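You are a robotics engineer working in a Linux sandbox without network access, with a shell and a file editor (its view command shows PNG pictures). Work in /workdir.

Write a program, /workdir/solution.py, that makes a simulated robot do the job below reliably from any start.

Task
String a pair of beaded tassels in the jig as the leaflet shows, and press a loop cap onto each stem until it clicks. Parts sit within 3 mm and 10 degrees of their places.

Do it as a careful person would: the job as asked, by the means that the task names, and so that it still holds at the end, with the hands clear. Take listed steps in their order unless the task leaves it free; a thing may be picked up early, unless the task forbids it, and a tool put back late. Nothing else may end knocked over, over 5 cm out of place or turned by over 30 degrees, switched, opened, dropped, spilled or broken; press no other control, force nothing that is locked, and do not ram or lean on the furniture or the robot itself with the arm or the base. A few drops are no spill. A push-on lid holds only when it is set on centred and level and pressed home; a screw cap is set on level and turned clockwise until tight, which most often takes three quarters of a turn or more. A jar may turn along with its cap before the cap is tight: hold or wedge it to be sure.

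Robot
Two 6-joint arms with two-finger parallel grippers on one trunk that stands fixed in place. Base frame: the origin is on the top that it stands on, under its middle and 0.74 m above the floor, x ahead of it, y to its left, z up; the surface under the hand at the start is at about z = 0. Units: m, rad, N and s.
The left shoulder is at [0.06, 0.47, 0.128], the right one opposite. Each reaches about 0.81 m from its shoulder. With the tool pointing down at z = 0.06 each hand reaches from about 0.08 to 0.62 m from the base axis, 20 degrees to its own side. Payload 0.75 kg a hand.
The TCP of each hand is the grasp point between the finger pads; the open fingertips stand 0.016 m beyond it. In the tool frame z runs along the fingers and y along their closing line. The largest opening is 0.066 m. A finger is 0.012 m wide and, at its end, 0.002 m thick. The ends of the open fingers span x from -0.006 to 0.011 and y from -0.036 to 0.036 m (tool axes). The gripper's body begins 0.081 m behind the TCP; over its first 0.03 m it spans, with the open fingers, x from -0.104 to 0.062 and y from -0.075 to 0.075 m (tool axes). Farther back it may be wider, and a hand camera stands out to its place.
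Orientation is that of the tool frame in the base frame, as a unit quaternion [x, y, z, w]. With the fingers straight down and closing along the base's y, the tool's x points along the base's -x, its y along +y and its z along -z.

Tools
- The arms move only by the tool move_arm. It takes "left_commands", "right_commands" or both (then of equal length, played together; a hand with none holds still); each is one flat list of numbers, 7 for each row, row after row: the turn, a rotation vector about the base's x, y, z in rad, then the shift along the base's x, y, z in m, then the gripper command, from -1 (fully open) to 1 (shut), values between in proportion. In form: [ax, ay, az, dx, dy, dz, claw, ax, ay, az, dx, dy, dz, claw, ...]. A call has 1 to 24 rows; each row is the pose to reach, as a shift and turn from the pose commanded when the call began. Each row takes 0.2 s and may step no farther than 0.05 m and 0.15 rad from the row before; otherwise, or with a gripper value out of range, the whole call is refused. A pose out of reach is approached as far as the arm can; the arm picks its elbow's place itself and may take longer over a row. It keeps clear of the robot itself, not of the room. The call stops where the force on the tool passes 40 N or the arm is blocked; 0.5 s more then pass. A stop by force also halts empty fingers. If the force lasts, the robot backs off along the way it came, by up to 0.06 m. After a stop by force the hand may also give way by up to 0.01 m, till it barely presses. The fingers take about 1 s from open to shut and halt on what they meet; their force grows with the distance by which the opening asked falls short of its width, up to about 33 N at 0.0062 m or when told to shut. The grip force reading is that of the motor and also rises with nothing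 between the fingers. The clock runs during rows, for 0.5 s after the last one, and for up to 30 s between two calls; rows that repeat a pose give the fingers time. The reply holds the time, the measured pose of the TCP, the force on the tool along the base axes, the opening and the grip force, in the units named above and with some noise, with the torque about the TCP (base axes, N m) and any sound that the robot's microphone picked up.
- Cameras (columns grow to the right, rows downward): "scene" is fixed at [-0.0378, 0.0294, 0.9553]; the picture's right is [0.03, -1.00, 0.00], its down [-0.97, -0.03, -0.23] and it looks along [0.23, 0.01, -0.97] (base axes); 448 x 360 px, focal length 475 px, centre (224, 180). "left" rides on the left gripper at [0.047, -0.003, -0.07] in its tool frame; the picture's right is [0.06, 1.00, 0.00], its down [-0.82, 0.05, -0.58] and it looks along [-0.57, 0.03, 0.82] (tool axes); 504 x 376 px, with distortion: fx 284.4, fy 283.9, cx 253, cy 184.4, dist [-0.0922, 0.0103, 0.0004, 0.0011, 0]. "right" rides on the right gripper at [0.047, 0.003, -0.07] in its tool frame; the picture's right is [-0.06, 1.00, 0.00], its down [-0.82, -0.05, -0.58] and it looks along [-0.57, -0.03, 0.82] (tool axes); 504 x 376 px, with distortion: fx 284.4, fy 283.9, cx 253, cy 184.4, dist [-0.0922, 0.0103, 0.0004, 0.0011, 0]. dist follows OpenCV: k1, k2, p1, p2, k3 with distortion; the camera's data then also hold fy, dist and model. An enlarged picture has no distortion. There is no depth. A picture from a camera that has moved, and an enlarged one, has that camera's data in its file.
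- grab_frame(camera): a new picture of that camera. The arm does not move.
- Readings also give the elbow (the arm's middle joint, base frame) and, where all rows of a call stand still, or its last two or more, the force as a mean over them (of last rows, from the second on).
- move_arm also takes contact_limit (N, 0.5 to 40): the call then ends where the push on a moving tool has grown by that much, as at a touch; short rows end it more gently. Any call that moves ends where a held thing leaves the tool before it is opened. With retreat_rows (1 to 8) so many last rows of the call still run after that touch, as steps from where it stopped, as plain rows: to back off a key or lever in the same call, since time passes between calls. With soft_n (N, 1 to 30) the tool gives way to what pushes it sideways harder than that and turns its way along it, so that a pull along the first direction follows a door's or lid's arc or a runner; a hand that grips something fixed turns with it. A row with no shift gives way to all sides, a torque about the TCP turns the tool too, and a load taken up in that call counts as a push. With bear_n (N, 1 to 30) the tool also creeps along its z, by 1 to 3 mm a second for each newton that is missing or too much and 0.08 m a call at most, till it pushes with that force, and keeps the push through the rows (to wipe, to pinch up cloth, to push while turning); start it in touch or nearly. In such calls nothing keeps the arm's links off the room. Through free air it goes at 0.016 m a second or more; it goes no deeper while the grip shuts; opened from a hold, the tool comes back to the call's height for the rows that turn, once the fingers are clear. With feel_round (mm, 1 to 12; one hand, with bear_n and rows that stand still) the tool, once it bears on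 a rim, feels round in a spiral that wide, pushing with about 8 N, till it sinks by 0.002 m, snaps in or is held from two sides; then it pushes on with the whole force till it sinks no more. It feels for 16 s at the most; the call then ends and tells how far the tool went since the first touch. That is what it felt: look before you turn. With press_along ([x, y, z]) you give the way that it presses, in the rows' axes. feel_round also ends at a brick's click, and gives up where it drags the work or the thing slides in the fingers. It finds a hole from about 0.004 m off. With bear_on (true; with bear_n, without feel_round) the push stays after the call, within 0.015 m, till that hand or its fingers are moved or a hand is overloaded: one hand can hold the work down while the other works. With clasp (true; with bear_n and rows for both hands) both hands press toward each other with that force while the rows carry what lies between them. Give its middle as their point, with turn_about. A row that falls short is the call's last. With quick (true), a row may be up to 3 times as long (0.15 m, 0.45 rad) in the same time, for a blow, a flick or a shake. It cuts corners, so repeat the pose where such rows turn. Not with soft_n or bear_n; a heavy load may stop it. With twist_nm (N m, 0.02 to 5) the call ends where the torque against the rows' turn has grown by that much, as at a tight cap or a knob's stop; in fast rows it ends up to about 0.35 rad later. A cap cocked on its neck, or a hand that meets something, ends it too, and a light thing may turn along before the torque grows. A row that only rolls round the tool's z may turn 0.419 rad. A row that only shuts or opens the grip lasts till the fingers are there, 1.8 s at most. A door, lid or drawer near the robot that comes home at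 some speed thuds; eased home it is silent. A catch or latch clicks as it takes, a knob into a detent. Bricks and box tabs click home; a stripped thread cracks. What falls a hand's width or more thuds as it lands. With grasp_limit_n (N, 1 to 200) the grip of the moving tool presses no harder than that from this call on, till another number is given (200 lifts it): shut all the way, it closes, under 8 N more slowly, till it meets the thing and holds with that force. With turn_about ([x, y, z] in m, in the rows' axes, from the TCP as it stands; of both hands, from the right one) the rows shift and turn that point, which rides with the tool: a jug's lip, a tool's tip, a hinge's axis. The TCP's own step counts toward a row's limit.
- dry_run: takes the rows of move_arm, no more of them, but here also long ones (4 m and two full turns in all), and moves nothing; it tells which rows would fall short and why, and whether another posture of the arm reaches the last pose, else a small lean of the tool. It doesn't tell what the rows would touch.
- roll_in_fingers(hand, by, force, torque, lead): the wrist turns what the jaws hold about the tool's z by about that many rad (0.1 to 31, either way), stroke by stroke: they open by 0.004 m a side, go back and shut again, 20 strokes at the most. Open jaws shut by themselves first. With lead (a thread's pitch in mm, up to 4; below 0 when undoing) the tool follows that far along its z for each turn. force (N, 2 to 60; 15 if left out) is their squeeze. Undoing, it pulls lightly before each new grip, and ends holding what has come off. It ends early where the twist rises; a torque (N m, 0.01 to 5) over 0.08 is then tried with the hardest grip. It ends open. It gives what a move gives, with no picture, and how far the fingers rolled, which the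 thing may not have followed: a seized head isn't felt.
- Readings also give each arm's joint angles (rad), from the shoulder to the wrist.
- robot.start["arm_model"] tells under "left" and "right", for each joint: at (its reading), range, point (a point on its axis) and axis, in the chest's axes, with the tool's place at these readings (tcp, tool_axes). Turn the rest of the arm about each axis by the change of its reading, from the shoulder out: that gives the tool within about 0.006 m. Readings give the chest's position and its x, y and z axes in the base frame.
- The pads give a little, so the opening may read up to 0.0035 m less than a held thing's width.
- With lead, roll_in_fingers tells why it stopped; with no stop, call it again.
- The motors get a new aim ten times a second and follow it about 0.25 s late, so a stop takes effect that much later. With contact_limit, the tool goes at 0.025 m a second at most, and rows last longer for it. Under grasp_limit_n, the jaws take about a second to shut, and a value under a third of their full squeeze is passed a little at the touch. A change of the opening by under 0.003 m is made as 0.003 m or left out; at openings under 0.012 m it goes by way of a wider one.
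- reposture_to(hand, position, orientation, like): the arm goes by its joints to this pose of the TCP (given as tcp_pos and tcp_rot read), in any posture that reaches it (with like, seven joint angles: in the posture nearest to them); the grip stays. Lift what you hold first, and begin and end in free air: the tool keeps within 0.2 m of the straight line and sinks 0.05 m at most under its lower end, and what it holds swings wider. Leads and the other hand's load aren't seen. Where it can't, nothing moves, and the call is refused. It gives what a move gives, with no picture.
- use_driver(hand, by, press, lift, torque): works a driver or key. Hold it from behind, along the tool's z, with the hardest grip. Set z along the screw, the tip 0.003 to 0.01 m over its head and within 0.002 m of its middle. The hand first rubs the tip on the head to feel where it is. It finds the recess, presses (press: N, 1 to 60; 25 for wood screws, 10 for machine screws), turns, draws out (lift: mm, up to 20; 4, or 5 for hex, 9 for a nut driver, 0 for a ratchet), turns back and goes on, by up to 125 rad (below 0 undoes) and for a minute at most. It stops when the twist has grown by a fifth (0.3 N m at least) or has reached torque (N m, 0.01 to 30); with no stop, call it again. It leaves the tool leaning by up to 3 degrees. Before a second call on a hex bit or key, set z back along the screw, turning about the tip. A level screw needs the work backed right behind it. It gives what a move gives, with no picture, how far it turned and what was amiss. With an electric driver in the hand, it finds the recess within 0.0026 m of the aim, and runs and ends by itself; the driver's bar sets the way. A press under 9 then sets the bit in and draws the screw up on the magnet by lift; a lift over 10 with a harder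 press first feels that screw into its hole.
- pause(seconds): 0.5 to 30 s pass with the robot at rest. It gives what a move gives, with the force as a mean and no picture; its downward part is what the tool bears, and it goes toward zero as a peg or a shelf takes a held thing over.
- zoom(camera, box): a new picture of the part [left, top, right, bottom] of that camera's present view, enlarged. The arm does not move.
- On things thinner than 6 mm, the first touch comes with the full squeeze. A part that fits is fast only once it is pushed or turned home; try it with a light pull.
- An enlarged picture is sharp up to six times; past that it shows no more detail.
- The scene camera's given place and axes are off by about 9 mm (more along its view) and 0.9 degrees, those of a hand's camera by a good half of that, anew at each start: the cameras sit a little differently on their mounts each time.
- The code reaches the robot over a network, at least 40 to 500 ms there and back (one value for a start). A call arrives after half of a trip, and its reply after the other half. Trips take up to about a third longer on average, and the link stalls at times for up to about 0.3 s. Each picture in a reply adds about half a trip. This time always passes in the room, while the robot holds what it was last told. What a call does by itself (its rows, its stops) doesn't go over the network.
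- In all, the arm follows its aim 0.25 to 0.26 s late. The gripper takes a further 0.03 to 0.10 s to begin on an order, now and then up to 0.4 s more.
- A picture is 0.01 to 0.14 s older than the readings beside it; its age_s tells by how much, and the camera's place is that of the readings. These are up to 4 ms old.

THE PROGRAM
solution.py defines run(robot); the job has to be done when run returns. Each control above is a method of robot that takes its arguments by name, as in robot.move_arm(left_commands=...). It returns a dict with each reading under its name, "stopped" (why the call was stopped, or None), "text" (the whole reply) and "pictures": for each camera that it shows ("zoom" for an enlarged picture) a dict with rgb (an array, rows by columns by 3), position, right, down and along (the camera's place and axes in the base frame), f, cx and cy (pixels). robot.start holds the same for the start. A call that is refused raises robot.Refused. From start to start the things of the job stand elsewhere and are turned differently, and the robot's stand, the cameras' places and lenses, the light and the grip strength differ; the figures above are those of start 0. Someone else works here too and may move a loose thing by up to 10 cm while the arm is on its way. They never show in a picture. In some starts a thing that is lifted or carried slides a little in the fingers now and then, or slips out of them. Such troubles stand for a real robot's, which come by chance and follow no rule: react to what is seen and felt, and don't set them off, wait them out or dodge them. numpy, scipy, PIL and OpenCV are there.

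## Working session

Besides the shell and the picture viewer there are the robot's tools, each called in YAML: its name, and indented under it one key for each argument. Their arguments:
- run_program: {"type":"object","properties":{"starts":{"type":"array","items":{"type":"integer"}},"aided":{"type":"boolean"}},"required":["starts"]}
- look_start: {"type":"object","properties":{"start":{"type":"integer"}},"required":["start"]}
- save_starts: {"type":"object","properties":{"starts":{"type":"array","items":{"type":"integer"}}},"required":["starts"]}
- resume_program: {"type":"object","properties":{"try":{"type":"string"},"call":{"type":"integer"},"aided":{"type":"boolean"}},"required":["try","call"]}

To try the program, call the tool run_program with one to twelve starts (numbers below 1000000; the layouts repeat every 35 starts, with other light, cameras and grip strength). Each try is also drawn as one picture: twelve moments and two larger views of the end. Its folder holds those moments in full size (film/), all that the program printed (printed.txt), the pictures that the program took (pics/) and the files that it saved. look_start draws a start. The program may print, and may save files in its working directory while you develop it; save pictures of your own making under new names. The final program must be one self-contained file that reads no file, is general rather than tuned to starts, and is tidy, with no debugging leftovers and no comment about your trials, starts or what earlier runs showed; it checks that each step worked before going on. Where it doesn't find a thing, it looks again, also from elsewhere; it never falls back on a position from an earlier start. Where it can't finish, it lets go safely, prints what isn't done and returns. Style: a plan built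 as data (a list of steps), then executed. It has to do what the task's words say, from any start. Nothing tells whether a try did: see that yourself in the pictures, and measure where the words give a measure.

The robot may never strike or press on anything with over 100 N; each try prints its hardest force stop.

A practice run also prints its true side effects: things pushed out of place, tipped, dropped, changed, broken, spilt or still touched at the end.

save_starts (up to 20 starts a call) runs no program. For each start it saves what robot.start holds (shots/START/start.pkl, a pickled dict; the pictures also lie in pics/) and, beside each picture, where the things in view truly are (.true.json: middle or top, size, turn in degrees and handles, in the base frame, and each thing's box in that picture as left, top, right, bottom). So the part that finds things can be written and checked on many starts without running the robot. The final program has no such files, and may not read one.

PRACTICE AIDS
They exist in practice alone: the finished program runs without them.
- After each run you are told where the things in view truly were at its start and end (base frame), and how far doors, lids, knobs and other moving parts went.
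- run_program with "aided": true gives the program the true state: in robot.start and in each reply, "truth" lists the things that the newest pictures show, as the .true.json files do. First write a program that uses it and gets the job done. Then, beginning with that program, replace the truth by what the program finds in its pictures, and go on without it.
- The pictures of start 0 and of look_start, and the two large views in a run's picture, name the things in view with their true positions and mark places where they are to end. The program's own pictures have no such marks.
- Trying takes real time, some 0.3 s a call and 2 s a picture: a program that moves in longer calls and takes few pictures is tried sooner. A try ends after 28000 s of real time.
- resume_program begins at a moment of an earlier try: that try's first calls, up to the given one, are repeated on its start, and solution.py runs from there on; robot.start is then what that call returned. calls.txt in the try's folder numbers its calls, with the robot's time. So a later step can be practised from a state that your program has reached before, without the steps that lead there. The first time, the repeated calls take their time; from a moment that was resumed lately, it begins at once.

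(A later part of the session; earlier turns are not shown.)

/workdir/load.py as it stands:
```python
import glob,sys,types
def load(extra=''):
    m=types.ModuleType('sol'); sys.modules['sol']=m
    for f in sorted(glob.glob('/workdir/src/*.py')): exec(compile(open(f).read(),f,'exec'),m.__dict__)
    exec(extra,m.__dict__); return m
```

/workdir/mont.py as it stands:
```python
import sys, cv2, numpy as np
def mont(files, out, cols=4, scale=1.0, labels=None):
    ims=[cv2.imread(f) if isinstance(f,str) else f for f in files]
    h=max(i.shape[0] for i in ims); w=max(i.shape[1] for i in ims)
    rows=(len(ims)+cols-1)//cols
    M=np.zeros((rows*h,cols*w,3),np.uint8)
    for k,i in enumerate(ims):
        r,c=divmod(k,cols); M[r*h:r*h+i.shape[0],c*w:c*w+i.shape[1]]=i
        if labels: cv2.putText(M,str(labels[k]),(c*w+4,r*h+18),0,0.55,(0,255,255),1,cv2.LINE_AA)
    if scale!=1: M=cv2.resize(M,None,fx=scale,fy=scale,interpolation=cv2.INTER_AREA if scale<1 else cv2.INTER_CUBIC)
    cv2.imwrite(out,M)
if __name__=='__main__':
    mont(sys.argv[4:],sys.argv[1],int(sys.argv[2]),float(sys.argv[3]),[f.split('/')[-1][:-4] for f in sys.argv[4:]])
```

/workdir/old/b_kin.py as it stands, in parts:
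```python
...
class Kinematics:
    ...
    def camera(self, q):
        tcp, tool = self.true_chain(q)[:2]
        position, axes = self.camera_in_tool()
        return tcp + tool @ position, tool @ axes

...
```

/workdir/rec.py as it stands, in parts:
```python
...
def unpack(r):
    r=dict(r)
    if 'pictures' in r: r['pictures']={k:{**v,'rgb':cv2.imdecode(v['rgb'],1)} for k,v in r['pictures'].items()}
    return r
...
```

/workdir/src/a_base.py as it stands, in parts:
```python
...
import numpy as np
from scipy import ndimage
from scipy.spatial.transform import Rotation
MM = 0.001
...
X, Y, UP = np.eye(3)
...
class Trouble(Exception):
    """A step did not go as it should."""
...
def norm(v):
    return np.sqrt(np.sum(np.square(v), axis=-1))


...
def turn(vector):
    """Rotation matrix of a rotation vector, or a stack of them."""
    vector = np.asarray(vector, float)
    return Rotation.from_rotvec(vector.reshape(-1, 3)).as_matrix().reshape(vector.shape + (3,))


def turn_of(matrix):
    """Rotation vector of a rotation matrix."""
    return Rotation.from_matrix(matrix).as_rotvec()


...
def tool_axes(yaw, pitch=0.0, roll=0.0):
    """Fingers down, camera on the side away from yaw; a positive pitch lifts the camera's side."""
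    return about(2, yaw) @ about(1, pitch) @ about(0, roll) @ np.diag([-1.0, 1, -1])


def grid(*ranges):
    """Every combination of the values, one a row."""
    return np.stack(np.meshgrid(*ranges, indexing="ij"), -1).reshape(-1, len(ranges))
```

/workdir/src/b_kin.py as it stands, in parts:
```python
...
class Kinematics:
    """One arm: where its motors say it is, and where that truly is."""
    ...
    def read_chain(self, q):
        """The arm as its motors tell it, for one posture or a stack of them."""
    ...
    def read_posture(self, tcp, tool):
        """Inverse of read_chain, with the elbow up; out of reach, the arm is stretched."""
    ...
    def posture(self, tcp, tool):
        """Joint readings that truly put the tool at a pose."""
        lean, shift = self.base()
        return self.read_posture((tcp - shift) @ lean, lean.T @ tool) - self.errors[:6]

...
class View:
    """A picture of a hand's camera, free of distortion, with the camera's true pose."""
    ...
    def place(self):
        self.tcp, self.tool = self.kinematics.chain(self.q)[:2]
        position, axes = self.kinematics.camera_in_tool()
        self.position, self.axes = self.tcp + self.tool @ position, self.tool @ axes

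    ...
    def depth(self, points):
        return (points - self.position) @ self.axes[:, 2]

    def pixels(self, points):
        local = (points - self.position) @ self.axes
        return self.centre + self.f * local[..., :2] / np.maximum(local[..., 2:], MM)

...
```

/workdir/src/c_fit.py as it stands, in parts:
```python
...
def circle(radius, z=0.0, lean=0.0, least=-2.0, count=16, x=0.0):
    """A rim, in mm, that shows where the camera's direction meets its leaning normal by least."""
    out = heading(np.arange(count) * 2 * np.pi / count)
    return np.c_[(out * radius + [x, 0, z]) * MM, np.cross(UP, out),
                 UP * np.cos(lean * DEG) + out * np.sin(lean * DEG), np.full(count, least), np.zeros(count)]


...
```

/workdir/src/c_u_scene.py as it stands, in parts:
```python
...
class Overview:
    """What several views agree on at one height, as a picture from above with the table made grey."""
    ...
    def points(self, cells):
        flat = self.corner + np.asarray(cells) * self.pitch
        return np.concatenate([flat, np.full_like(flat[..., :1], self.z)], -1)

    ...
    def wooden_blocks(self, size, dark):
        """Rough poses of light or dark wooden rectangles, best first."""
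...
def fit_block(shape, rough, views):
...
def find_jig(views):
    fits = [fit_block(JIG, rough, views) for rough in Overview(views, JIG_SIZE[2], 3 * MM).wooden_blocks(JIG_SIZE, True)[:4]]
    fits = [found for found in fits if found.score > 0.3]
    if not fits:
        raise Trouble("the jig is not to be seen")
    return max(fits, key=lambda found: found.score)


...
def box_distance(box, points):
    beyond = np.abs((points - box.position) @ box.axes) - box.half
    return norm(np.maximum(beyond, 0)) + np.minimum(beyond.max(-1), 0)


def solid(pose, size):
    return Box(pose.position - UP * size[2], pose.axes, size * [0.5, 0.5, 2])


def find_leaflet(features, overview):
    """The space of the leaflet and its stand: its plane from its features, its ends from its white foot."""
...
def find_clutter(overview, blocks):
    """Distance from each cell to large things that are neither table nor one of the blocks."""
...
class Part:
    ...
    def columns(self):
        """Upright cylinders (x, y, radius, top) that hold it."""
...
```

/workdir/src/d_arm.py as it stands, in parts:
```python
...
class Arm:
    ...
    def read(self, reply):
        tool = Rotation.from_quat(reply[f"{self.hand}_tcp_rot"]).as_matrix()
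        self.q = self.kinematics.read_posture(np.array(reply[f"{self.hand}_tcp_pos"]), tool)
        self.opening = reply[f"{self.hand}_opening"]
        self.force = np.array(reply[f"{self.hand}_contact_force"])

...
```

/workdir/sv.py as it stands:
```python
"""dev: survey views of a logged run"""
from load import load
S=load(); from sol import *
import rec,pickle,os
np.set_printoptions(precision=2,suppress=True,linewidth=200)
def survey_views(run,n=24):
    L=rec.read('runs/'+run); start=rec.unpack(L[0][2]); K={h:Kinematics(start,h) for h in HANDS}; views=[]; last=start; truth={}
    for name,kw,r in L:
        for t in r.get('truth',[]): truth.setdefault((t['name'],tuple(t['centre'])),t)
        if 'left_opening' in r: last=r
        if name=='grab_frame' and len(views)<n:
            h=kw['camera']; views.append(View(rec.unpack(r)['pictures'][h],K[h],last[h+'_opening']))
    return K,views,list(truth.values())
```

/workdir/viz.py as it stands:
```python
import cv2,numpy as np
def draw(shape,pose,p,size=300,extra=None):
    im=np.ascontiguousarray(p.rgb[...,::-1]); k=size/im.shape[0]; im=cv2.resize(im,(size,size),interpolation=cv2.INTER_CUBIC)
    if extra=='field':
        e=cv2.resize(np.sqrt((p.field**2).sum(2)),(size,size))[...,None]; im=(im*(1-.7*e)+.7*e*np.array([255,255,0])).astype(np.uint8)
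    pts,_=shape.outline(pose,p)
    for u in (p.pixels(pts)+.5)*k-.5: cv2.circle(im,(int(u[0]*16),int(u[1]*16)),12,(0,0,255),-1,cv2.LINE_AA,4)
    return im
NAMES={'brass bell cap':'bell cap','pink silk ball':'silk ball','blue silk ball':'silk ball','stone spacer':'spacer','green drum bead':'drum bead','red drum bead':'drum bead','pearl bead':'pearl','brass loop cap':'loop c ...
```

run_program:
  starts: [1]

```text
start 1: the program crashed; ended at 53 s after 47 calls; force stops 0; side effects: none; picture: runs/011_start1/film.png
truly, at the start (base frame, m): tassel jig middle [0.235, 0.021, 0.021], turned 56.0 degrees; pink tassel middle [0.309, 0.311, 0.09], turned 90.0 degrees; brass bell cap middle [0.253, 0.311, 0.016], turned 90.0 degrees; pink silk ball middle [0.325, 0.267, 0.02], turned 60.0 degrees; green drum bead middle [0.272, 0.147, 0.011], turned 76.0 degrees; stone spacer middle [0.343, 0.173, 0.008], turned -79.0 degrees; pink tassel middle [0.309, -0.231, 0.09], turned 90.0 degrees; brass bell cap middle [0.229, -0.266, 0.013], turned -156.0 degrees; pink silk ball middle [0.197, -0.175, 0.02], turned 90.0 degrees; stone spacer middle [0.197, -0.119, 0.013], turned 90.0 degrees; green drum bead middle [0.353, -0.102, 0.01], turned 89.0 degrees; stone spacer middle [0.179, -0.245, 0.013], turned 117.0 degrees; pearl bead middle [0.146, -0.129, 0.008], turned 13.0 degrees; brass loop cap middle [0.214, 0.178, 0.015], turned 69.0 degrees; brass loop cap middle [0.253, -0.175, 0.02], turned 90.0 degrees; blue silk ball middle [0.253, 0.199, 0.02], turned 90.0 degrees
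truly, at the end (base frame, m): tassel jig middle [0.235, 0.021, 0.021], turned 56.0 degrees; pink tassel middle [0.309, 0.311, 0.09], turned 90.0 degrees; brass bell cap middle [0.253, 0.311, 0.016], turned 90.0 degrees; pink silk ball middle [0.325, 0.267, 0.02], turned 60.0 degrees; green drum bead middle [0.272, 0.147, 0.011], turned 76.0 degrees; stone spacer middle [0.343, 0.173, 0.008], turned -79.0 degrees; pink tassel middle [0.309, -0.231, 0.09], turned 90.0 degrees; brass bell cap middle [0.229, -0.266, 0.013], turned -156.0 degrees; pink silk ball middle [0.197, -0.175, 0.02], turned 90.0 degrees; stone spacer middle [0.197, -0.119, 0.013], turned 90.0 degrees; green drum bead middle [0.353, -0.102, 0.01], turned 89.0 degrees; stone spacer middle [0.179, -0.245, 0.013], turned 117.0 degrees; pearl bead middle [0.146, -0.129, 0.008], turned 13.0 degrees; brass loop cap middle [0.214, 0.178, 0.015], turned 69.0 degrees; brass loop cap middle [0.253, -0.175, 0.02], turned 90.0 degrees; blue silk ball middle [0.253, 0.199, 0.02], turned 90.0 degrees
Traceback (most recent call last):
  File "solution.py", line 3, in run
    def run(robot): exp4.main(rec.Rec(robot))
                    ~~~~~~~~~^^^^^^^^^^^^^^^^
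  File "/workdir/exp4.py", line 13, in main
    play_together({a:[b+sg*d*1e-3]*2 for a,b in zip(A,base)})
    ~~~~~~~~~~~~~^^^^^^^^^^^^^^^^^^^^^^^^^^^^^^^^^^^^^^^^^^^^
  File "/workdir/src/d_arm.py", line 75, in play_together
    reply = next(iter(rows)).robot.move_arm(**lists, **options)
  File "/workdir/rec.py", line 17, in call
    try: r=getattr(s._r,name)(**kw)
           ~~~~~~~~~~~~~~~~~~^^^^^^
Refused: row 1 steps farther than a row can; nothing moved
```

run_program:
  starts: [3]

```text
start 3: the program crashed; ended at 49 s after 47 calls; force stops 0; side effects: none; picture: runs/012_start3/film.png
truly, at the start (base frame, m): tassel jig middle [0.23, -0.002, 0.021], turned 164.0 degrees; pink tassel middle [0.309, 0.211, 0.09], turned 90.0 degrees; brass bell cap middle [0.276, 0.161, 0.016], turned -79.0 degrees; pink silk ball middle [0.333, 0.171, 0.02], turned -174.0 degrees; stone spacer middle [0.233, 0.186, 0.013], turned 120.0 degrees; green drum bead middle [0.175, 0.143, 0.019], turned 129.0 degrees; stone spacer middle [0.346, 0.229, 0.005], turned -82.0 degrees; pearl bead middle [0.085, 0.159, 0.007], turned -75.0 degrees; pink tassel middle [0.309, -0.331, 0.09], turned 90.0 degrees; brass bell cap middle [0.163, -0.211, 0.013], turned -132.0 degrees; pink silk ball middle [0.179, -0.313, 0.02], turned -50.0 degrees; stone spacer middle [0.24, -0.262, 0.013], turned -98.0 degrees; green drum bead middle [0.309, -0.275, 0.019], turned 90.0 degrees; stone spacer middle [0.341, -0.227, 0.009], turned 146.0 degrees; pearl bead middle [0.357, -0.189, 0.008], turned 122.0 degrees; brass loop cap middle [0.234, 0.147, 0.015], turned 96.0 degrees
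truly, at the end (base frame, m): tassel jig middle [0.23, -0.002, 0.021], turned 164.0 degrees; pink tassel middle [0.309, 0.211, 0.09], turned 90.0 degrees; brass bell cap middle [0.276, 0.161, 0.016], turned -79.0 degrees; pink silk ball middle [0.333, 0.171, 0.02], turned -174.0 degrees; stone spacer middle [0.233, 0.186, 0.013], turned 120.0 degrees; green drum bead middle [0.175, 0.143, 0.019], turned 129.0 degrees; stone spacer middle [0.346, 0.229, 0.005], turned -82.0 degrees; pearl bead middle [0.085, 0.159, 0.007], turned -75.0 degrees; pink tassel middle [0.309, -0.331, 0.09], turned 90.0 degrees; brass bell cap middle [0.163, -0.211, 0.013], turned -132.0 degrees; pink silk ball middle [0.179, -0.313, 0.02], turned -50.0 degrees; stone spacer middle [0.24, -0.262, 0.013], turned -98.0 degrees; green drum bead middle [0.309, -0.275, 0.019], turned 90.0 degrees; stone spacer middle [0.341, -0.227, 0.009], turned 146.0 degrees; pearl bead middle [0.357, -0.189, 0.008], turned 122.0 degrees; brass loop cap middle [0.234, 0.147, 0.015], turned 96.0 degrees
Traceback (most recent call last):
  File "solution.py", line 3, in run
    def run(robot): exp4.main(rec.Rec(robot))
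                    ~~~~~~~~~^^^^^^^^^^^^^^^^
  File "/workdir/exp4.py", line 13, in main
    play_together({a:[b+sg*d*1e-3]*2 for a,b in zip(A,base)})
    ~~~~~~~~~~~~~^^^^^^^^^^^^^^^^^^^^^^^^^^^^^^^^^^^^^^^^^^^^
  File "/workdir/src/d_arm.py", line 75, in play_together
    reply = next(iter(rows)).robot.move_arm(**lists, **options)
  File "/workdir/rec.py", line 17, in call
    try: r=getattr(s._r,name)(**kw)
           ~~~~~~~~~~~~~~~~~~^^^^^^
Refused: row 1 steps farther than a row can; nothing moved
```

```bash
cd /workdir; cat > t_fr.py <<'E'
from sv import *
np.set_printoptions(precision=1,suppress=True,linewidth=220)
D=list(range(0,37,4))+list(range(32,-37,-4))+list(range(-32,9,4))+[40,0,-40,0,40,20]
for run in ['011_start1','012_start3']:
    L=rec.read('runs/'+run); start=rec.unpack(L[0][2]); sg=np.array([1,1,-1,1,1,-1])
    R=[r for n,k,r in L[1:] if 'refused' not in r]
    print(run,len(R),len(D),np.diff([r['clock'] for r in R])[-5:])
    Q={}
    for h,s in (('left',1),('right',-1)):
        K=Kinematics(start,h); b=K.posture(np.array([.27,.16*s,.25]),tool_axes(-40*DEG*s,20*DEG))
        Q[h]=np.array([(K.read_posture(np.array(r[h+'_tcp_pos']),Rotation.from_quat(r[h+'_tcp_rot']).as_matrix())-b)*sg*1e3 for r in R[-len(D):]])
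    for i,d in enumerate(D):
        if run[2]=='1' or i>38: print(d,d-Q['left'][i],d-Q['right'][i])
E
python3 t_fr.py
```

```text
011_start1 46 45 [1.1 1.1 1.1 1.1 1.1]
0 [10.6  0.3 -1.  -8.8 -1.8 -2. ] [ -6.  -20.6 -25.2  13.1 -10.6  -6.4]
4 [ 8.7  2.3  0.4 -6.5 -2.4  2.3] [ -4.3 -16.3 -18.2  16.7 -11.2  -2.1]
8 [ 7.1 -1.3 -1.2 -3.9 -3.6  7.2] [ -3.8 -11.8 -14.2  15.1 -11.2   0.5]
12 [ 8.3 -1.1 -1.1 -8.6 -3.4  1.4] [ -3.8  -7.5 -10.1  16.8  -9.5  -5.6]
16 [ 8.3  2.3  4.9 -7.7  0.1  5.8] [-4.1 -3.4 -6.6 13.7 -8.  -1.7]
20 [ 9.   2.3  1.3 -6.5 -3.1  7.4] [-7.   0.  -3.4 17.5 -6.1  2.7]
24 [ 8.9  0.8 -0.7 -6.8 -3.7  1.7] [ -8.    2.8  -5.5  18.5 -11.9  -2.7]
28 [ 8.   1.9  1.9 -7.2 -3.3  4.9] [-5.8  7.6 -0.7 15.5 -5.1 -0.9]
32 [ 9.4  1.5  1.4 -9.1 -2.2  0.8] [-3.5  7.  -1.  13.6 -7.1  2.6]
36 [10.1  2.4  2.2 -5.  -0.9  3.6] [-3.   6.7 -1.4 14.9 -8.1 -4. ]
32 [ 6.3 -0.2 -1.2 -9.5 -3.  -0.4] [ -7.    2.7  -5.4  10.9 -12.1  -8. ]
28 [ 3.2 -5.4 -7.2 -9.6 -8.3 -0. ] [-10.4  -0.   -8.2  14.3 -10.6  -4.6]
24 [  1.4 -10.8 -13.   -7.4 -11.7  -3.7] [-11.6  -4.1 -12.1  15.6 -11.2  -6.5]
20 [  3.8 -12.7 -10.2 -11.8  -5.2  -3.2] [ -9.9  -8.7 -10.9  15.5 -11.6  -4.2]
16 [  2.3 -16.7 -12.6 -12.8  -8.    4. ] [-11.5 -11.2 -13.3  14.8 -13.3  -5.1]
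12 [  2.5 -20.4 -13.5  -9.6 -10.8   0.5] [ -9.9 -15.4 -14.4  14.8 -11.6  -7.2]
8 [  3.3 -21.  -10.6 -11.2  -5.2  -0.7] [-10.5 -16.9 -15.9  17.2 -14.2  -7.5]
4 [  3.5 -20.5 -10.5  -5.7  -3.7  -1.1] [-10.3 -17.4 -14.1  15.4 -13.8  -1.2]
0 [  4.4 -24.6 -15.3 -12.1  -9.1  -2.7] [-10.  -21.8 -19.   12.3 -18.2  -5.4]
-4 [  4.6 -22.5 -12.9  -5.7  -9.2  -4.5] [ -8.3 -16.4 -13.1  13.  -16.5  -7.9]
-8 [  1.2 -21.2 -10.5  -8.3  -5.8  -5.4] [-10.7 -20.7 -17.8  13.3 -20.3  -8.3]
-12 [  0.2 -22.5 -13.4  -7.5 -10.2  -0.9] [ -9.2 -15.6 -12.8  10.7 -13.1  -3.5]
-16 [  2.9 -16.9  -6.2 -10.1  -5.4  -5.4] [-10.4 -19.2 -16.5  13.1 -18.2  -7.9]
-20 [  3.8 -18.9 -10.   -9.6  -7.1  -0.2] [-11.8 -21.5 -18.6  15.1 -20.5  -7.2]
-24 [  5.8 -21.2 -14.5 -12.   -9.1  -4.3] [ -9.2 -17.5 -15.4  12.9 -14.2  -3. ]
-28 [  4.1 -22.1 -14.7  -7.5 -10.5  -4.2] [-10.7 -18.  -16.6  11.4 -14.7  -6.2]
-32 [  4.3 -21.7 -15.7 -12.3 -10.5  -5.8] [-10.3 -19.1 -18.7  13.6 -16.1 -11.8]
-36 [  0.4 -21.3 -13.   -8.1  -8.3   0.9] [-10.2 -22.2 -23.1  10.2 -20.8  -4.7]
-32 [  4.3 -16.7  -8.2  -4.1  -4.1   5. ] [ -7.4 -17.9 -18.   16.8 -16.6  -0.2]
-28 [  9.4 -10.7  -1.8  -6.6  -2.1  -3.7] [ -8.5 -12.6 -13.2  19.3 -11.5   0.3]
-24 [ 5.5 -7.5 -0.2 -2.9 -0.4  4. ] [ -5.4  -6.8  -7.4  18.7 -13.4  -2.1]
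-20 [ 5.8 -4.5  1.7 -7.7 -1.8  8.1] [ -4.3  -3.   -4.2  14.5 -10.2   2.6]
-16 [ 3.9  1.4  5.3 -5.   1.   3.7] [ -6.4  -1.1  -4.   13.8 -11.   -1.7]
-12 [ 7.6  3.2  1.3 -9.4 -2.4  4.6] [-6.5  4.2 -0.9 16.3 -7.7  0.2]
-8 [ 7.2  3.6  2.1 -5.7 -2.8  1.7] [ -5.4   3.4  -6.1  15.2 -14.1  -0.5]
-4 [ 7.2  2.7  1.2 -5.7 -3.7  4.7] [-7.9  7.1 -1.7 12.5 -8.6  1.2]
0 [ 8.1  3.9  1.7 -6.7 -1.9 -0.1] [ -8.4   7.3  -0.9  18.  -10.2   2.7]
4 [ 7.2  3.8 -1.2 -6.  -3.7  3.9] [ -8.1   4.2  -6.2  16.9 -11.9   3.2]
8 [ 5.8  2.2  1.5 -4.6 -1.6  6.8] [ -7.8   2.7  -8.3  15.1 -14.7   4. ]
40 [ 3.7  3.7  2.2 -7.6 -0.1  8.8] [ -8.6   3.1  -7.9  16.1 -12.9  -0.2]
0 [  4.4 -21.2 -15.5 -11.5 -10.6  -0.1] [-10.1 -18.7 -19.1  14.4 -17.5  -4.1]
-40 [  5.9 -20.5 -12.2 -11.8  -6.9  -2. ] [ -9.6 -16.4 -14.3  13.8 -19.1  -2.1]
0 [ 6.2  0.8 -3.1 -5.2 -2.7  6. ] [-11.7   9.9   2.5  19.4  -8.3   1.1]
40 [ 8.3  0.  -2.4 -4.6 -7.1  3.7] [-12.    3.8  -7.6  18.4 -11.3   2.5]
20 [  3.9 -17.6 -17.4  -9.4 -14.5  -2.2] [-12.4 -17.1 -26.8  14.1 -24.7  -4. ]
012_start3 46 45 [1.  1.  1.1 1.  1. ]
40 [  6.3  -2.   -8.7 -11.3  -7.6   8.1] [-6.   5.9 -0.9 14.2 -2.4  2.1]
0 [  1.1 -29.  -26.  -13.7 -17.7   3.7] [ -6.3 -21.8 -16.8   9.3 -13.2  -8.5]
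-40 [  8.1 -24.8 -24.8 -12.5 -17.2  -4. ] [ -6.8 -12.9  -6.8  10.9 -12.1  -7.8]
0 [ 8.4  3.8 -4.2 -7.7 -7.4  4.9] [-5.1 10.3  1.3 16.  -2.7 -0.4]
40 [ 7.4  6.9  1.  -6.3 -4.9  5.2] [-6.   2.6 -3.6 12.2 -5.8  0.8]
20 [  6.7 -13.3  -5.1 -13.5  -7.9  -6.4] [ -9.2 -19.3 -14.7   9.8 -10.8  -4.7]
```

```bash
cd /workdir; cat > t_fr2.py <<'E'
from sv import *
np.set_printoptions(precision=2,suppress=True,linewidth=220)
D=np.array(list(range(0,37,4))+list(range(32,-37,-4))+list(range(-32,9,4))+[40,0,-40,0,40,20])
for run in ['011_start1','012_start3']:
    L=rec.read('runs/'+run); start=rec.unpack(L[0][2]); sg=np.array([1,1,-1,1,1,-1])
    R=[r for n,k,r in L[1:] if 'refused' not in r][-len(D):]
    for h,s in (('left',1),('right',-1)):
        K=Kinematics(start,h); b=K.posture(np.array([.27,.16*s,.25]),tool_axes(-40*DEG*s,20*DEG))
        q=np.array([K.read_posture(np.array(r[h+'_tcp_pos']),Rotation.from_quat(r[h+'_tcp_rot']).as_matrix()) for r in R])
        lag=b+D[:,None]*sg*1e-3-q; c=K.read_chain(q)
        F=np.array([r[h+'_contact_force'] for r in R]); T=np.array([r[h+'_wrist_torque'] for r in R])
        piv=np.stack([np.tile(K.shoulder,(len(q),1))]*2+[c.elbow]+[c.wrist]*3,1)
        tau=np.einsum('nji,ni->nj',np.cross(c.axes,c.tcp[:,None]-piv),F)+np.einsum('nji,ni->nj',c.axes,T)
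        print(h,np.array([np.polyfit(lag[:,j],tau[:,j],1)[0] for j in range(6)]),np.array([np.corrcoef(lag[:,j],tau[:,j])[0,1] for j in range(6)]),tau.std(0),F.std(0))
        up=np.r_[6:10,34:39]; dn=np.r_[17:28]
        print('  band',((lag*sg)[up].mean(0)-(lag*sg)[dn].mean(0))*1e3,'noise',(lag[dn].std(0))*1e3)
print(R[3]['text']); print({k:v for k,v in R[3].items() if k!='text'})
E
python3 t_fr2.py
```

```text
left [  17.73   21.79 -366.09  -33.08  320.22   -5.99] [ 0.2   0.62 -0.9  -0.44  0.68 -0.49] [0.23 0.37 2.79 0.19 1.72 0.05] [7.26 9.92 5.29]
  band [ 4.78 23.74 13.57  2.69  5.41  6.16] noise [1.75 1.9  2.73 2.3  2.18 2.26]
right [ -65.61   12.06 -306.01  -17.09  224.91   -7.77] [-0.44  0.36 -0.85 -0.26  0.58 -0.51] [0.39 0.35 2.57 0.15 1.61 0.06] [7.16 8.9  4.96]
  band [ 3.67 24.47 13.34  2.75  6.74  6.71] noise [0.88 2.16 2.87 1.55 2.7  2.81]
left [  12.72   19.19 -353.04  -64.69  289.19  -10.82] [ 0.2   0.62 -0.85 -0.75  0.58 -0.65] [0.23 0.36 3.17 0.26 1.97 0.06] [ 8.17 11.45  5.97]
  band [ 7.36 24.01 12.52  3.95  3.29  5.96] noise [1.18 1.69 1.92 1.74 1.61 1.71]
right [ -94.14   -1.24 -292.97  -20.26  331.34  -10.64] [-0.64 -0.04 -0.74 -0.4   0.66 -0.85] [0.33 0.39 2.46 0.12 1.63 0.05] [6.85 8.84 4.47]
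  band [ 4.86 24.25 11.6   3.47  5.26  7.72] noise [1.19 2.16 2.62 1.07 2.12 1.96]
clock: 6.7
left_tcp_pos: [0.2664, 0.1572, 0.2515]
left_tcp_rot: [0.343, 0.921, 0.055, -0.175]
left_contact_force: [-7.3, 11.7, -7.7]
left_wrist_torque: [-0.18, -0.28, 0.07]
left_opening: 0.066
left_finger_force: 0.1
left_joint angles: [0.935, 0.304, 0.0, 1.131, 0.112, 2.063, 0.257]
left_elbow: [0.1469, 0.3521, 0.397]
right_tcp_pos: [0.2749, -0.1634, 0.2518]
right_tcp_rot: [-0.326, 0.928, -0.061, -0.169]
right_contact_force: [-6.7, -7.7, -3.9]
right_wrist_torque: [0.28, -0.1, -0.02]
right_opening: 0.066
right_finger_force: 0.0
right_joint angles: [0.916, 0.3, 0.0, 1.133, 0.093, 2.059, 0.269]
right_elbow: [0.149, -0.3551, 0.3969]
left joints allow a turn about the tool's z of: [3.316, -2.793]
right joints allow a turn about the tool's z of: [2.793, -3.316]
chest position: [0.0002, -0.0001, 0.128]
chest axes: [[1.0, 0.0, 0.0], [0.0, 1.0, 0.0], [0.0, 0.0, 1.0]]
{'stopped': None, 'clock': 6.7, 'left_tcp_pos': [0.2664, 0.1572, 0.2515], 'left_tcp_rot': [0.343, 0.921, 0.055, -0.175], 'left_contact_force': [-7.3, 11.7, -7.7], 'left_wrist_torque': [-0.18, -0.28, 0.07], 'left_opening': 0.066, 'left_finger_force': 0.1, 'left_joint angles': [0.935, 0.304, 0.0, 1.131, 0.112, 2.063, 0.257], 'left_elbow': [0.1469, 0.3521, 0.397], 'right_tcp_pos': [0.2749, -0.1634, 0.2518], 'right_tcp_rot': [-0.326, 0.928, -0.061, -0.169], 'right_contact_force': [-6.7, -7.7, -3.9], 'right_wrist_torque': [0.28, -0.1, -0.02], 'right_opening': 0.066, 'right_finger_force': 0.0, 'right_joint angles': [0.916, 0.3, 0.0, 1.133, 0.093, 2.059, 0.269], 'right_elbow': [0.149, -0.3551, 0.3969], "left joints allow a turn about the tool's z of": [3.316, -2.793], "right joints allow a turn about the tool's z of": [2.793, -3.316], 'chest position':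 [0.0002, -0.0001, 0.128], 'chest axes': [[1.0, 0.0, 0.0], [0.0, 1.0, 0.0], [0.0, 0.0, 1.0]], 'pictures': {}}
```

```bash
cd /workdir; python3 - <<'E'
import rec,numpy as np
L=rec.read('runs/009_start15'); n=0
p=L[0][2]['pictures']['left']; print({k:v for k,v in p.items() if k!='rgb'})
for name,kw,r in L:
    if name=='zoom' and n<5:
        p=rec.unpack(r)['pictures']['zoom']; n+=1; print(kw,p['rgb'].shape,{k:v for k,v in p.items() if k in('f','cx','cy','along','age_s')}, [k for k in r if k!='pictures'])
E
cat t_fit.py | head -40
```

```text
{'position': array([0.233 , 0.3069, 0.3753]), 'right': array([-0.059 ,  0.9982,  0.0084]), 'down': array([0.8213, 0.0438, 0.5687]), 'along': array([ 0.5674,  0.0406, -0.8225]), 'f': 284.4, 'cx': 253.0, 'cy': 184.4, 'fy': 283.9, 'dist': array([-0.0922,  0.0103,  0.0004,  0.0011,  0.    ]), 'model': 'radial', 'age_s': 0.042}
{'camera': 'left', 'box': [113, 0, 197, 63]} (376, 504, 3) {'along': array([-0.1279,  0.0165, -0.9916]), 'f': 1456.3, 'cx': 782.9, 'cy': 1013.1, 'age_s': 0.033} ['stopped', 'text', '5.12 times; it has an f, cx and cy of its own', 'truth']
{'camera': 'left', 'box': [120, 83, 204, 146]} (376, 504, 3) {'along': array([-0.1279,  0.0165, -0.9916]), 'f': 1607.9, 'cx': 780.8, 'cy': 595.0, 'age_s': 0.048} ['stopped', 'text', '5.65 times; it has an f, cx and cy of its own', 'truth']
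{'camera': 'left', 'box': [156, 113, 240, 176]} (376, 504, 3) {'along': array([-0.128 ,  0.0165, -0.9916]), 'f': 1661.6, 'cx': 578.5, 'cy': 425.5, 'age_s': 0.031} ['stopped', 'text', '5.84 times; it has an f, cx and cy of its own', 'truth']
{'camera': 'left', 'box': [108, 203, 192, 266]} (376, 504, 3) {'along': array([-0.128 ,  0.0166, -0.9916]), 'f': 1614.6, 'cx': 852.2, 'cy': -105.1, 'age_s': 0.026} ['stopped', 'text', '5.68 times; it has an f, cx and cy of its own', 'truth']
{'camera': 'right', 'box': [194, 71, 278, 134]} (376, 504, 3) {'along': array([-0.1772,  0.0336, -0.9836]), 'f': 1640.2, 'cx': 352.4, 'cy': 668.5, 'age_s': 0.037} ['stopped', 'text', '5.77 times; it has an f, cx and cy of its own', 'truth']
from sv import *
from viz import *
from mont import mont
import time,sys
def shots_of(run):
    K,views,T=survey_views(run); P,ag=calibrate(list(K.values()),views); L=rec.read('runs/'+run); Z=[]
    for n,kw,r in L:
        if 'left_opening' in r: last=r
        if n=='zoom' and 'pictures' in r: Z.append(View(rec.unpack(r)['pictures']['zoom'],K[kw['camera']],last[kw['camera']+'_opening']))
    out=[]
    for t in T:
        if t['name'] not in NAMES: continue
        c=np.array(t['centre'])+[0,0,.004]
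        V=[v for v in Z if v.f>1200 and norm(v.pixels(c)-np.array(v.rgb.shape[1::-1])/2)<130 and v.shows(c)[0]]
        if V: out.append((t,c,V))
    return out
if __name__=='__main__':
  ims=[];lab=[];res=[]
  for run in ['009_start1','009_start15']:
    for t,c,V in shots_of(run):
        name=NAMES[t['name']]; sh=SHAPES[name]; t0=time.time()
        Ps=[patch(v,c,sh.extent+12*MM) for v in V]
        G=search(sh,Ps,directions(140) if 'cap' in name else directions(70,0),[9*MM,9*MM,6*MM])
        f=max((fit(sh,g,Ps) for g in G),key=lambda f:f.score)
        print(run[4:],name,len(V),t['tilt'],'->',round(angle_between(f.axes[:,2],UP)/DEG),(f.position-t['centre'])*1e3,round(f.score,2),f.doubt[:3]*1e3,round(time.time()-t0,1))
        res.append((name,f,V))
        ims.append(draw(sh,f,patch(V[0],f.position,sh.extent+4*MM),260,'field')); lab.append(name)
  pickle.dump(res,open('tmp/fits.pkl','wb')); o=np.argsort(lab,kind='stable')
  mont([ims[i] for i in o],'tmp/m.png',7)
```

```bash
cd /workdir; cp src/d_arm.py old/d_arm2.py; cat > src/d_arm.py <<'E'


# ---------------------------------------------------------------- arm control

WIDEST = 66 * MM
# How far each joint's aim has to lead before friction lets it follow.
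FRICTION = np.array([2.5, 12, 6.5, 1.5, 3, 3]) / 1000


class Arm:
    """Moves one arm by its joints and takes its camera's pictures."""

    def __init__(self, robot, hand):
        self.robot, self.hand = robot, hand
        self.side = 1 if hand == "left" else -1
        self.kinematics = Kinematics(robot.start, hand)
        self.read(robot.start)
        self.camera = View(robot.start["pictures"][hand], self.kinematics, self.opening)
        self.distortion = robot.start["pictures"][hand]["dist"][0]
        self.aim, self.sag, self.slack = self.q.copy(), np.zeros(6), np.zeros(6)
        self.jaws, self.load = WIDEST, None

    def read(self, reply):
        tool = Rotation.from_quat(reply[f"{self.hand}_tcp_rot"]).as_matrix()
        self.q = self.kinematics.read_posture(np.array(reply[f"{self.hand}_tcp_pos"]), tool)
        self.opening = reply[f"{self.hand}_opening"]

    def pose(self):
        return Pose(*self.kinematics.chain(self.q)[:2])

    def lead(self):
        return self.sag + FRICTION * self.slack

    def rows(self, route, pace=1.0):
        """Aims, row by row, that take the arm through the route's postures despite sag and friction."""
        posts, paces = [self.aim], []
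        for here, goal in zip([self.q, *route], route):
            self.slack += (np.sign(goal - here) - self.slack) * np.minimum(np.abs(goal - here) / 0.002, 1)
            posts += [here + self.lead(), goal + self.lead()]
            paces += [1.0, pace]
        posts = np.array(posts)
        tcp, tool = self.kinematics.read_chain(np.linspace(posts[:-1], posts[1:], 7))[:2]
        shift, twist = norm(np.diff(tcp, axis=0)), norm(np.diff(tool, axis=0).reshape(6, -1, 9)) / np.sqrt(2)
        cost = np.max([shift.max(0) / 0.0078, twist.max(0) / 0.0235, np.abs(np.diff(posts, axis=0)).max(1) / 0.22], 0)
        cost = np.r_[0, np.cumsum(cost / paces + 1e-6)]
        count = int(np.ceil(cost[-1] + 0.5))
        marks = cost[-1] * np.minimum(np.arange(1, count + 2) / (count - 0.5), 1)
        return list(np.array([np.interp(marks, cost, joint) for joint in posts.T]).T)

    def commands(self, rows):
        start, chain = self.kinematics.read_chain(self.aim), self.kinematics.read_chain(np.array(rows))
        claw = np.full(len(rows), np.clip(1 - 2 * self.jaws / WIDEST, -1, 1))
        return np.c_[turn_of(chain.tool @ start.tool.T), chain.tcp - start.tcp, claw].ravel().tolist()

    def line(self, goal):
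        """Postures along the straight way from the present pose to another."""
        here = self.pose()
        shift, twist = goal.position - here.position, turn_of(goal.axes @ here.axes.T)
        count = 1 + int(max(norm(shift) / 0.012, norm(twist) / 0.1))
        shares = np.arange(1, count + 1)[:, None] / count
        return list(self.kinematics.posture(here.position + shares * shift, turn(shares * twist) @ here.axes))

    def follow(self, route, pace=1.0):
        """Goes through free air."""
        follow_together({self: route}, pace)

    def glide(self, goal, pace, **options):
        """Goes straight to a pose, perhaps in touch with something."""
        return play({self: self.rows(self.line(goal), pace)}, **options)

    def settle(self, goal, point, tolerance, pace=0.25, tries=5):
        """Goes straight to a pose and mends it till a point of the tool is near enough to its place."""
        for _ in range(tries):
            self.follow(self.line(goal), pace)
            if norm(self.miss(goal, point) / tolerance) < 1:
                break

    def miss(self, goal, point):
        here = self.pose()
        return here.position - goal.position + (here.axes - goal.axes) @ point

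    def set_jaws(self, width, **options):
        self.jaws = width
        return play({self: [self.aim]}, **options)

    def sight(self, q):
        """The view that the camera would have in a posture."""
        view = copy.copy(self.camera)
        view.q, view.opening = q, self.opening
        view.place()
        return view

    def look(self):
        return View(self.robot.grab_frame(camera=self.hand)["pictures"][self.hand], self.kinematics, self.opening)

    def zoom(self, point, radius):
        """An enlarged view of a point's surroundings."""
        view, size = self.sight(self.q), np.array(self.camera.rgb.shape[1::-1])
        off = np.clip(view.pixels(point), 0, size) - view.centre
        middle = view.centre + off * (1 + self.distortion * np.sum(np.square(off / view.f)))
        span = size * np.clip(2 * radius * view.f / max(view.depth(point), MM) / size[1], 1 / 6, 0.9)
        corner = np.clip(middle - span / 2, 0, size - span)
        reply = self.robot.zoom(camera=self.hand, box=[int(v) for v in (*corner, *(corner + span))])
        return View(reply["pictures"]["zoom"], self.kinematics, self.opening)


def play(rows, **options):
    """Plays rows of aims on one arm or both; returns the last reply."""
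    count = max(map(len, rows.values()))
    rows = {arm: own + [own[-1]] * (count - len(own)) for arm, own in rows.items()}
    for first in range(0, count, 24):
        batch = {arm: own[first:first + 24] for arm, own in rows.items()}
        lists = {f"{arm.hand}_commands": arm.commands(own) for arm, own in batch.items()}
        reply = next(iter(rows)).robot.move_arm(**lists, **options)
        for arm, own in batch.items():
            arm.read(reply)
            arm.aim = arm.q + arm.lead() if reply["stopped"] else own[-1]
        if reply["stopped"]:
            break
    return reply


def follow_together(routes, pace=1.0):
    """Takes one arm or both through free air, and learns their sag from where they come to rest."""
    reply = play({arm: arm.rows(route, pace) for arm, route in routes.items()})
    if reply["stopped"]:
        raise Trouble(f"the arm was stopped: {reply['stopped']}")
    for arm, route in routes.items():
        arm.sag += (0.6 if len(route) == 1 and pace < 0.5 else 1) * (arm.aim - arm.q - arm.lead())
E
cat > src/e_room.py <<'E'


# ---------------------------------------------------------------- keeping clear

def finger_spheres():
    rows = []
    for back in (1, 5, 11, 19, 30, 46, 66, 82):
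        radius = min(0.75 + 0.21 * back, 14)
        rows += [(x, radius, 15.8 - back, radius + 0.08 * back)
                 for x in np.linspace(-1 - 0.41 * back + radius, 8.7 + 0.3 * back - radius, 3)]
    return np.array(rows) * MM


# Spheres (x, y, z, radius) that cover the hand in the tool's axes, each with a margin.
FINGER_SPHERES = finger_spheres()
BODY_SPHERES = np.array([(x, y, -90, 22) for x in (-10, 10) for y in (-62, -32, 0, 32, 62)]
                        + [(53, 0, -86, 24), (36, 0, -104, 28), (-70, 0, -118, 34), (-102, 0, -118, 36)]
                        + [(0, 0, z, 52) for z in (-130, -165, -200)]) * MM
# Upright cylinders (x, y, radius, top): the robot's mast and the arms' feet.
ROBOT_COLUMNS = [(0.01, 0, 0.06, 1.0), (0.06, 0.47, 0.075, 0.17), (0.06, -0.47, 0.075, 0.17),
                 (0.06, 0.47, 0.11, 0.025), (0.06, -0.47, 0.11, 0.025)]
CLUTTER_HEIGHT = 40 * MM


def hand_spheres(opening):
    fingers = [(FINGER_SPHERES + [0, opening / 2, 0, 0]) * [1, side, 1, 1] for side in (-1, 1)]
    return np.vstack([*fingers, BODY_SPHERES])


class Obstacles:
    """What an arm has to keep clear of at one moment."""

    def __init__(self, room, arm, columns):
        self.room, self.kinematics, self.columns = room, arm.kinematics, np.array(columns, np.float32)

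    def distance(self, points):
        x, y, z = np.moveaxis(points.astype(np.float32)[..., None], -2, 0)
        aside = np.hypot(x - self.columns[:, 0], y - self.columns[:, 1]) - self.columns[:, 2]
        above = z - self.columns[:, 3]
        least = (np.hypot(np.maximum(aside, 0), np.maximum(above, 0)) + np.minimum(np.maximum(aside, above), 0)).min(-1)
        clutter = np.hypot(self.room.overview.at(self.room.clutter, points), np.maximum(z[..., 0] - CLUTTER_HEIGHT, 0))
        return np.min([least, clutter, z[..., 0]] + [box_distance(box, points) for box in self.room.boxes], 0)

    def clearance(self, q, spheres):
        """For each posture, the least gap round the hand's spheres and the forearm."""
        chain = self.kinematics.chain(q)
        hand = chain.tcp[:, None] + spheres[:, :3] @ chain.tool.transpose(0, 2, 1)
        forearm = np.linspace(chain.wrist, chain.elbow, 6, axis=1)[:, 1:]
        return (self.distance(np.concatenate([hand, forearm], 1)) - np.r_[spheres[:, 3], [0.055] * 5]).min(1)

    def strain(self, q):
        """A cost that grows near the ends of the joints' useful ranges, and is endless beyond them."""
        lowest = np.maximum(self.kinematics.limits[:, 0] + 0.08, [-2, -9, 0.5, -9, 0.25, -9])
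        spare = np.minimum(q - lowest, np.minimum(self.kinematics.limits[:, 1] - 0.06, [2, 9, 9, 9, 9, 9]) - q)
        return np.where(spare.min(-1) > 0, np.sum((0.12 / (np.abs(spare) + 0.04)) ** 2, -1), np.inf)

    def route(self, start, goal, spheres, margin=12 * MM):
        """Postures by which to reach a goal: the shortest clear way through some raised postures."""
        ends, chance = self.kinematics.chain(np.array([start, goal])), np.random.default_rng(0)
        posts = [np.array([start, goal])]
        for rise in (0.025, 0.06, 0.11, 0.18):
            between = start + np.linspace(0, 1, 5)[:, None] * (goal - start)
            for strayed in (between, *between + chance.normal(size=(4, 5, 6)) * [0.2, 0.2, 0.2, 0.3, 0.3, 0.4]):
                chain = self.kinematics.chain(strayed)
                posts.append(self.kinematics.posture(chain.tcp + UP * rise, chain.tool))
        posts = np.vstack(posts)
        gaps = self.clearance(posts, spheres)

        def is_clear(q, gap):
            away = norm(self.kinematics.chain(q).tcp[:, None] - ends.tcp)
            return gap > np.minimum(margin, (gaps[:2] - MM + margin * away / 0.12).min(1))

        posts = posts[(np.arange(len(posts)) < 2) | np.isfinite(self.strain(posts)) & is_clear(posts, gaps)]
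        tcp = self.kinematics.chain(posts).tcp
        lengths = np.hypot(norm(tcp[:, None] - tcp), 0.25 * norm(posts[:, None] - posts)) + 0.01
        checked = set()
        while True:
            before, path = dijkstra(lengths, indices=1, return_predecessors=True)[1], [0]
            while path[-1] > 1 or len(path) == 1:
                path.append(before[path[-1]])
            if path[-1] < 0:
                if margin > 4 * MM:
                    return self.route(start, goal, spheres, margin / 2)
                raise Trouble("there is no clear way")
            for a, b in set(zip(path, path[1:])) - checked:
                q = np.linspace(posts[a], posts[b], 2 + int(lengths[a, b] / 0.008))
                checked.add((a, b))
                if not is_clear(q, self.clearance(q, spheres)).all():
                    lengths[a, b] = lengths[b, a] = np.inf
                    break
            else:
                return list(posts[path[1:]])


class Room:
    """The table and what is on it."""

    def __init__(self, arms, views, features):
        self.arms, self.parts, self.stems = arms, [], []
        self.overview = Overview(views, 14 * MM, 1.5 * MM)
        self.jig = find_jig(views)
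        rough = Overview(views, BOARD_SIZE[2], 3 * MM).wooden_blocks(BOARD_SIZE, False)[:2]
        self.boards = [board for board in (fit_block(BOARD, pose, views) for pose in rough) if board.score > 0.25]
        self.boxes = [solid(self.jig, JIG_SIZE), find_leaflet(features, self.overview),
                      *(solid(board, BOARD_SIZE) for board in self.boards)]
        self.clutter = find_clutter(self.overview, self.boxes)
        pins = grid([-1, 0, 1], [-1, 0, 1], [0]) * PIN_PITCH
        self.fixtures = ROBOT_COLUMNS + [(x, y, 2.5 * MM, PIN_TOP) for board in self.boards
                                         for x, y, _ in board.position + pins @ board.axes.T]

    def obstacles(self, arm, without=()):
        things = [thing for thing in self.parts + self.stems if thing not in without]
        return Obstacles(self, arm, self.fixtures + [column for thing in things for column in thing.columns()])
E
sed -i 's/^from scipy import ndimage/from scipy import ndimage\nfrom scipy.sparse.csgraph import dijkstra/' src/a_base.py
python3 - <<'E'
import sys; sys.path.insert(0,'/workdir')
from sv import *
from mont import mont
ims=[]
for run in ['009_start1','009_start15','008_start22','008_start3','010_start5','010_start7','010_start11','010_start12']:
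    K,views,T,P,jig,bs,lf=pickle.load(open(f'tmp/{run}.pkl','rb'))
    R=Room([],views,P); o=R.overview; im=np.ascontiguousarray(o.rgb[...,::-1])
    for b in R.boxes: im[np.abs(box_distance(b,o.ground*[1,1,0.3]))<.001]=(0,0,255)
    im[(R.clutter>0)&(R.clutter<.002)]=(0,255,0)
    for x,y,r,t in R.fixtures: cv2.circle(im,(int((y-o.corner[1])/o.pitch),int((x-o.corner[0])/o.pitch)),int(r/o.pitch)+1,(255,0,0),1)
    ims.append(im[::-1,::-1])
mont(ims[2:],'tmp/m.png',2,1.1)
E
```

```text
(no output)
```

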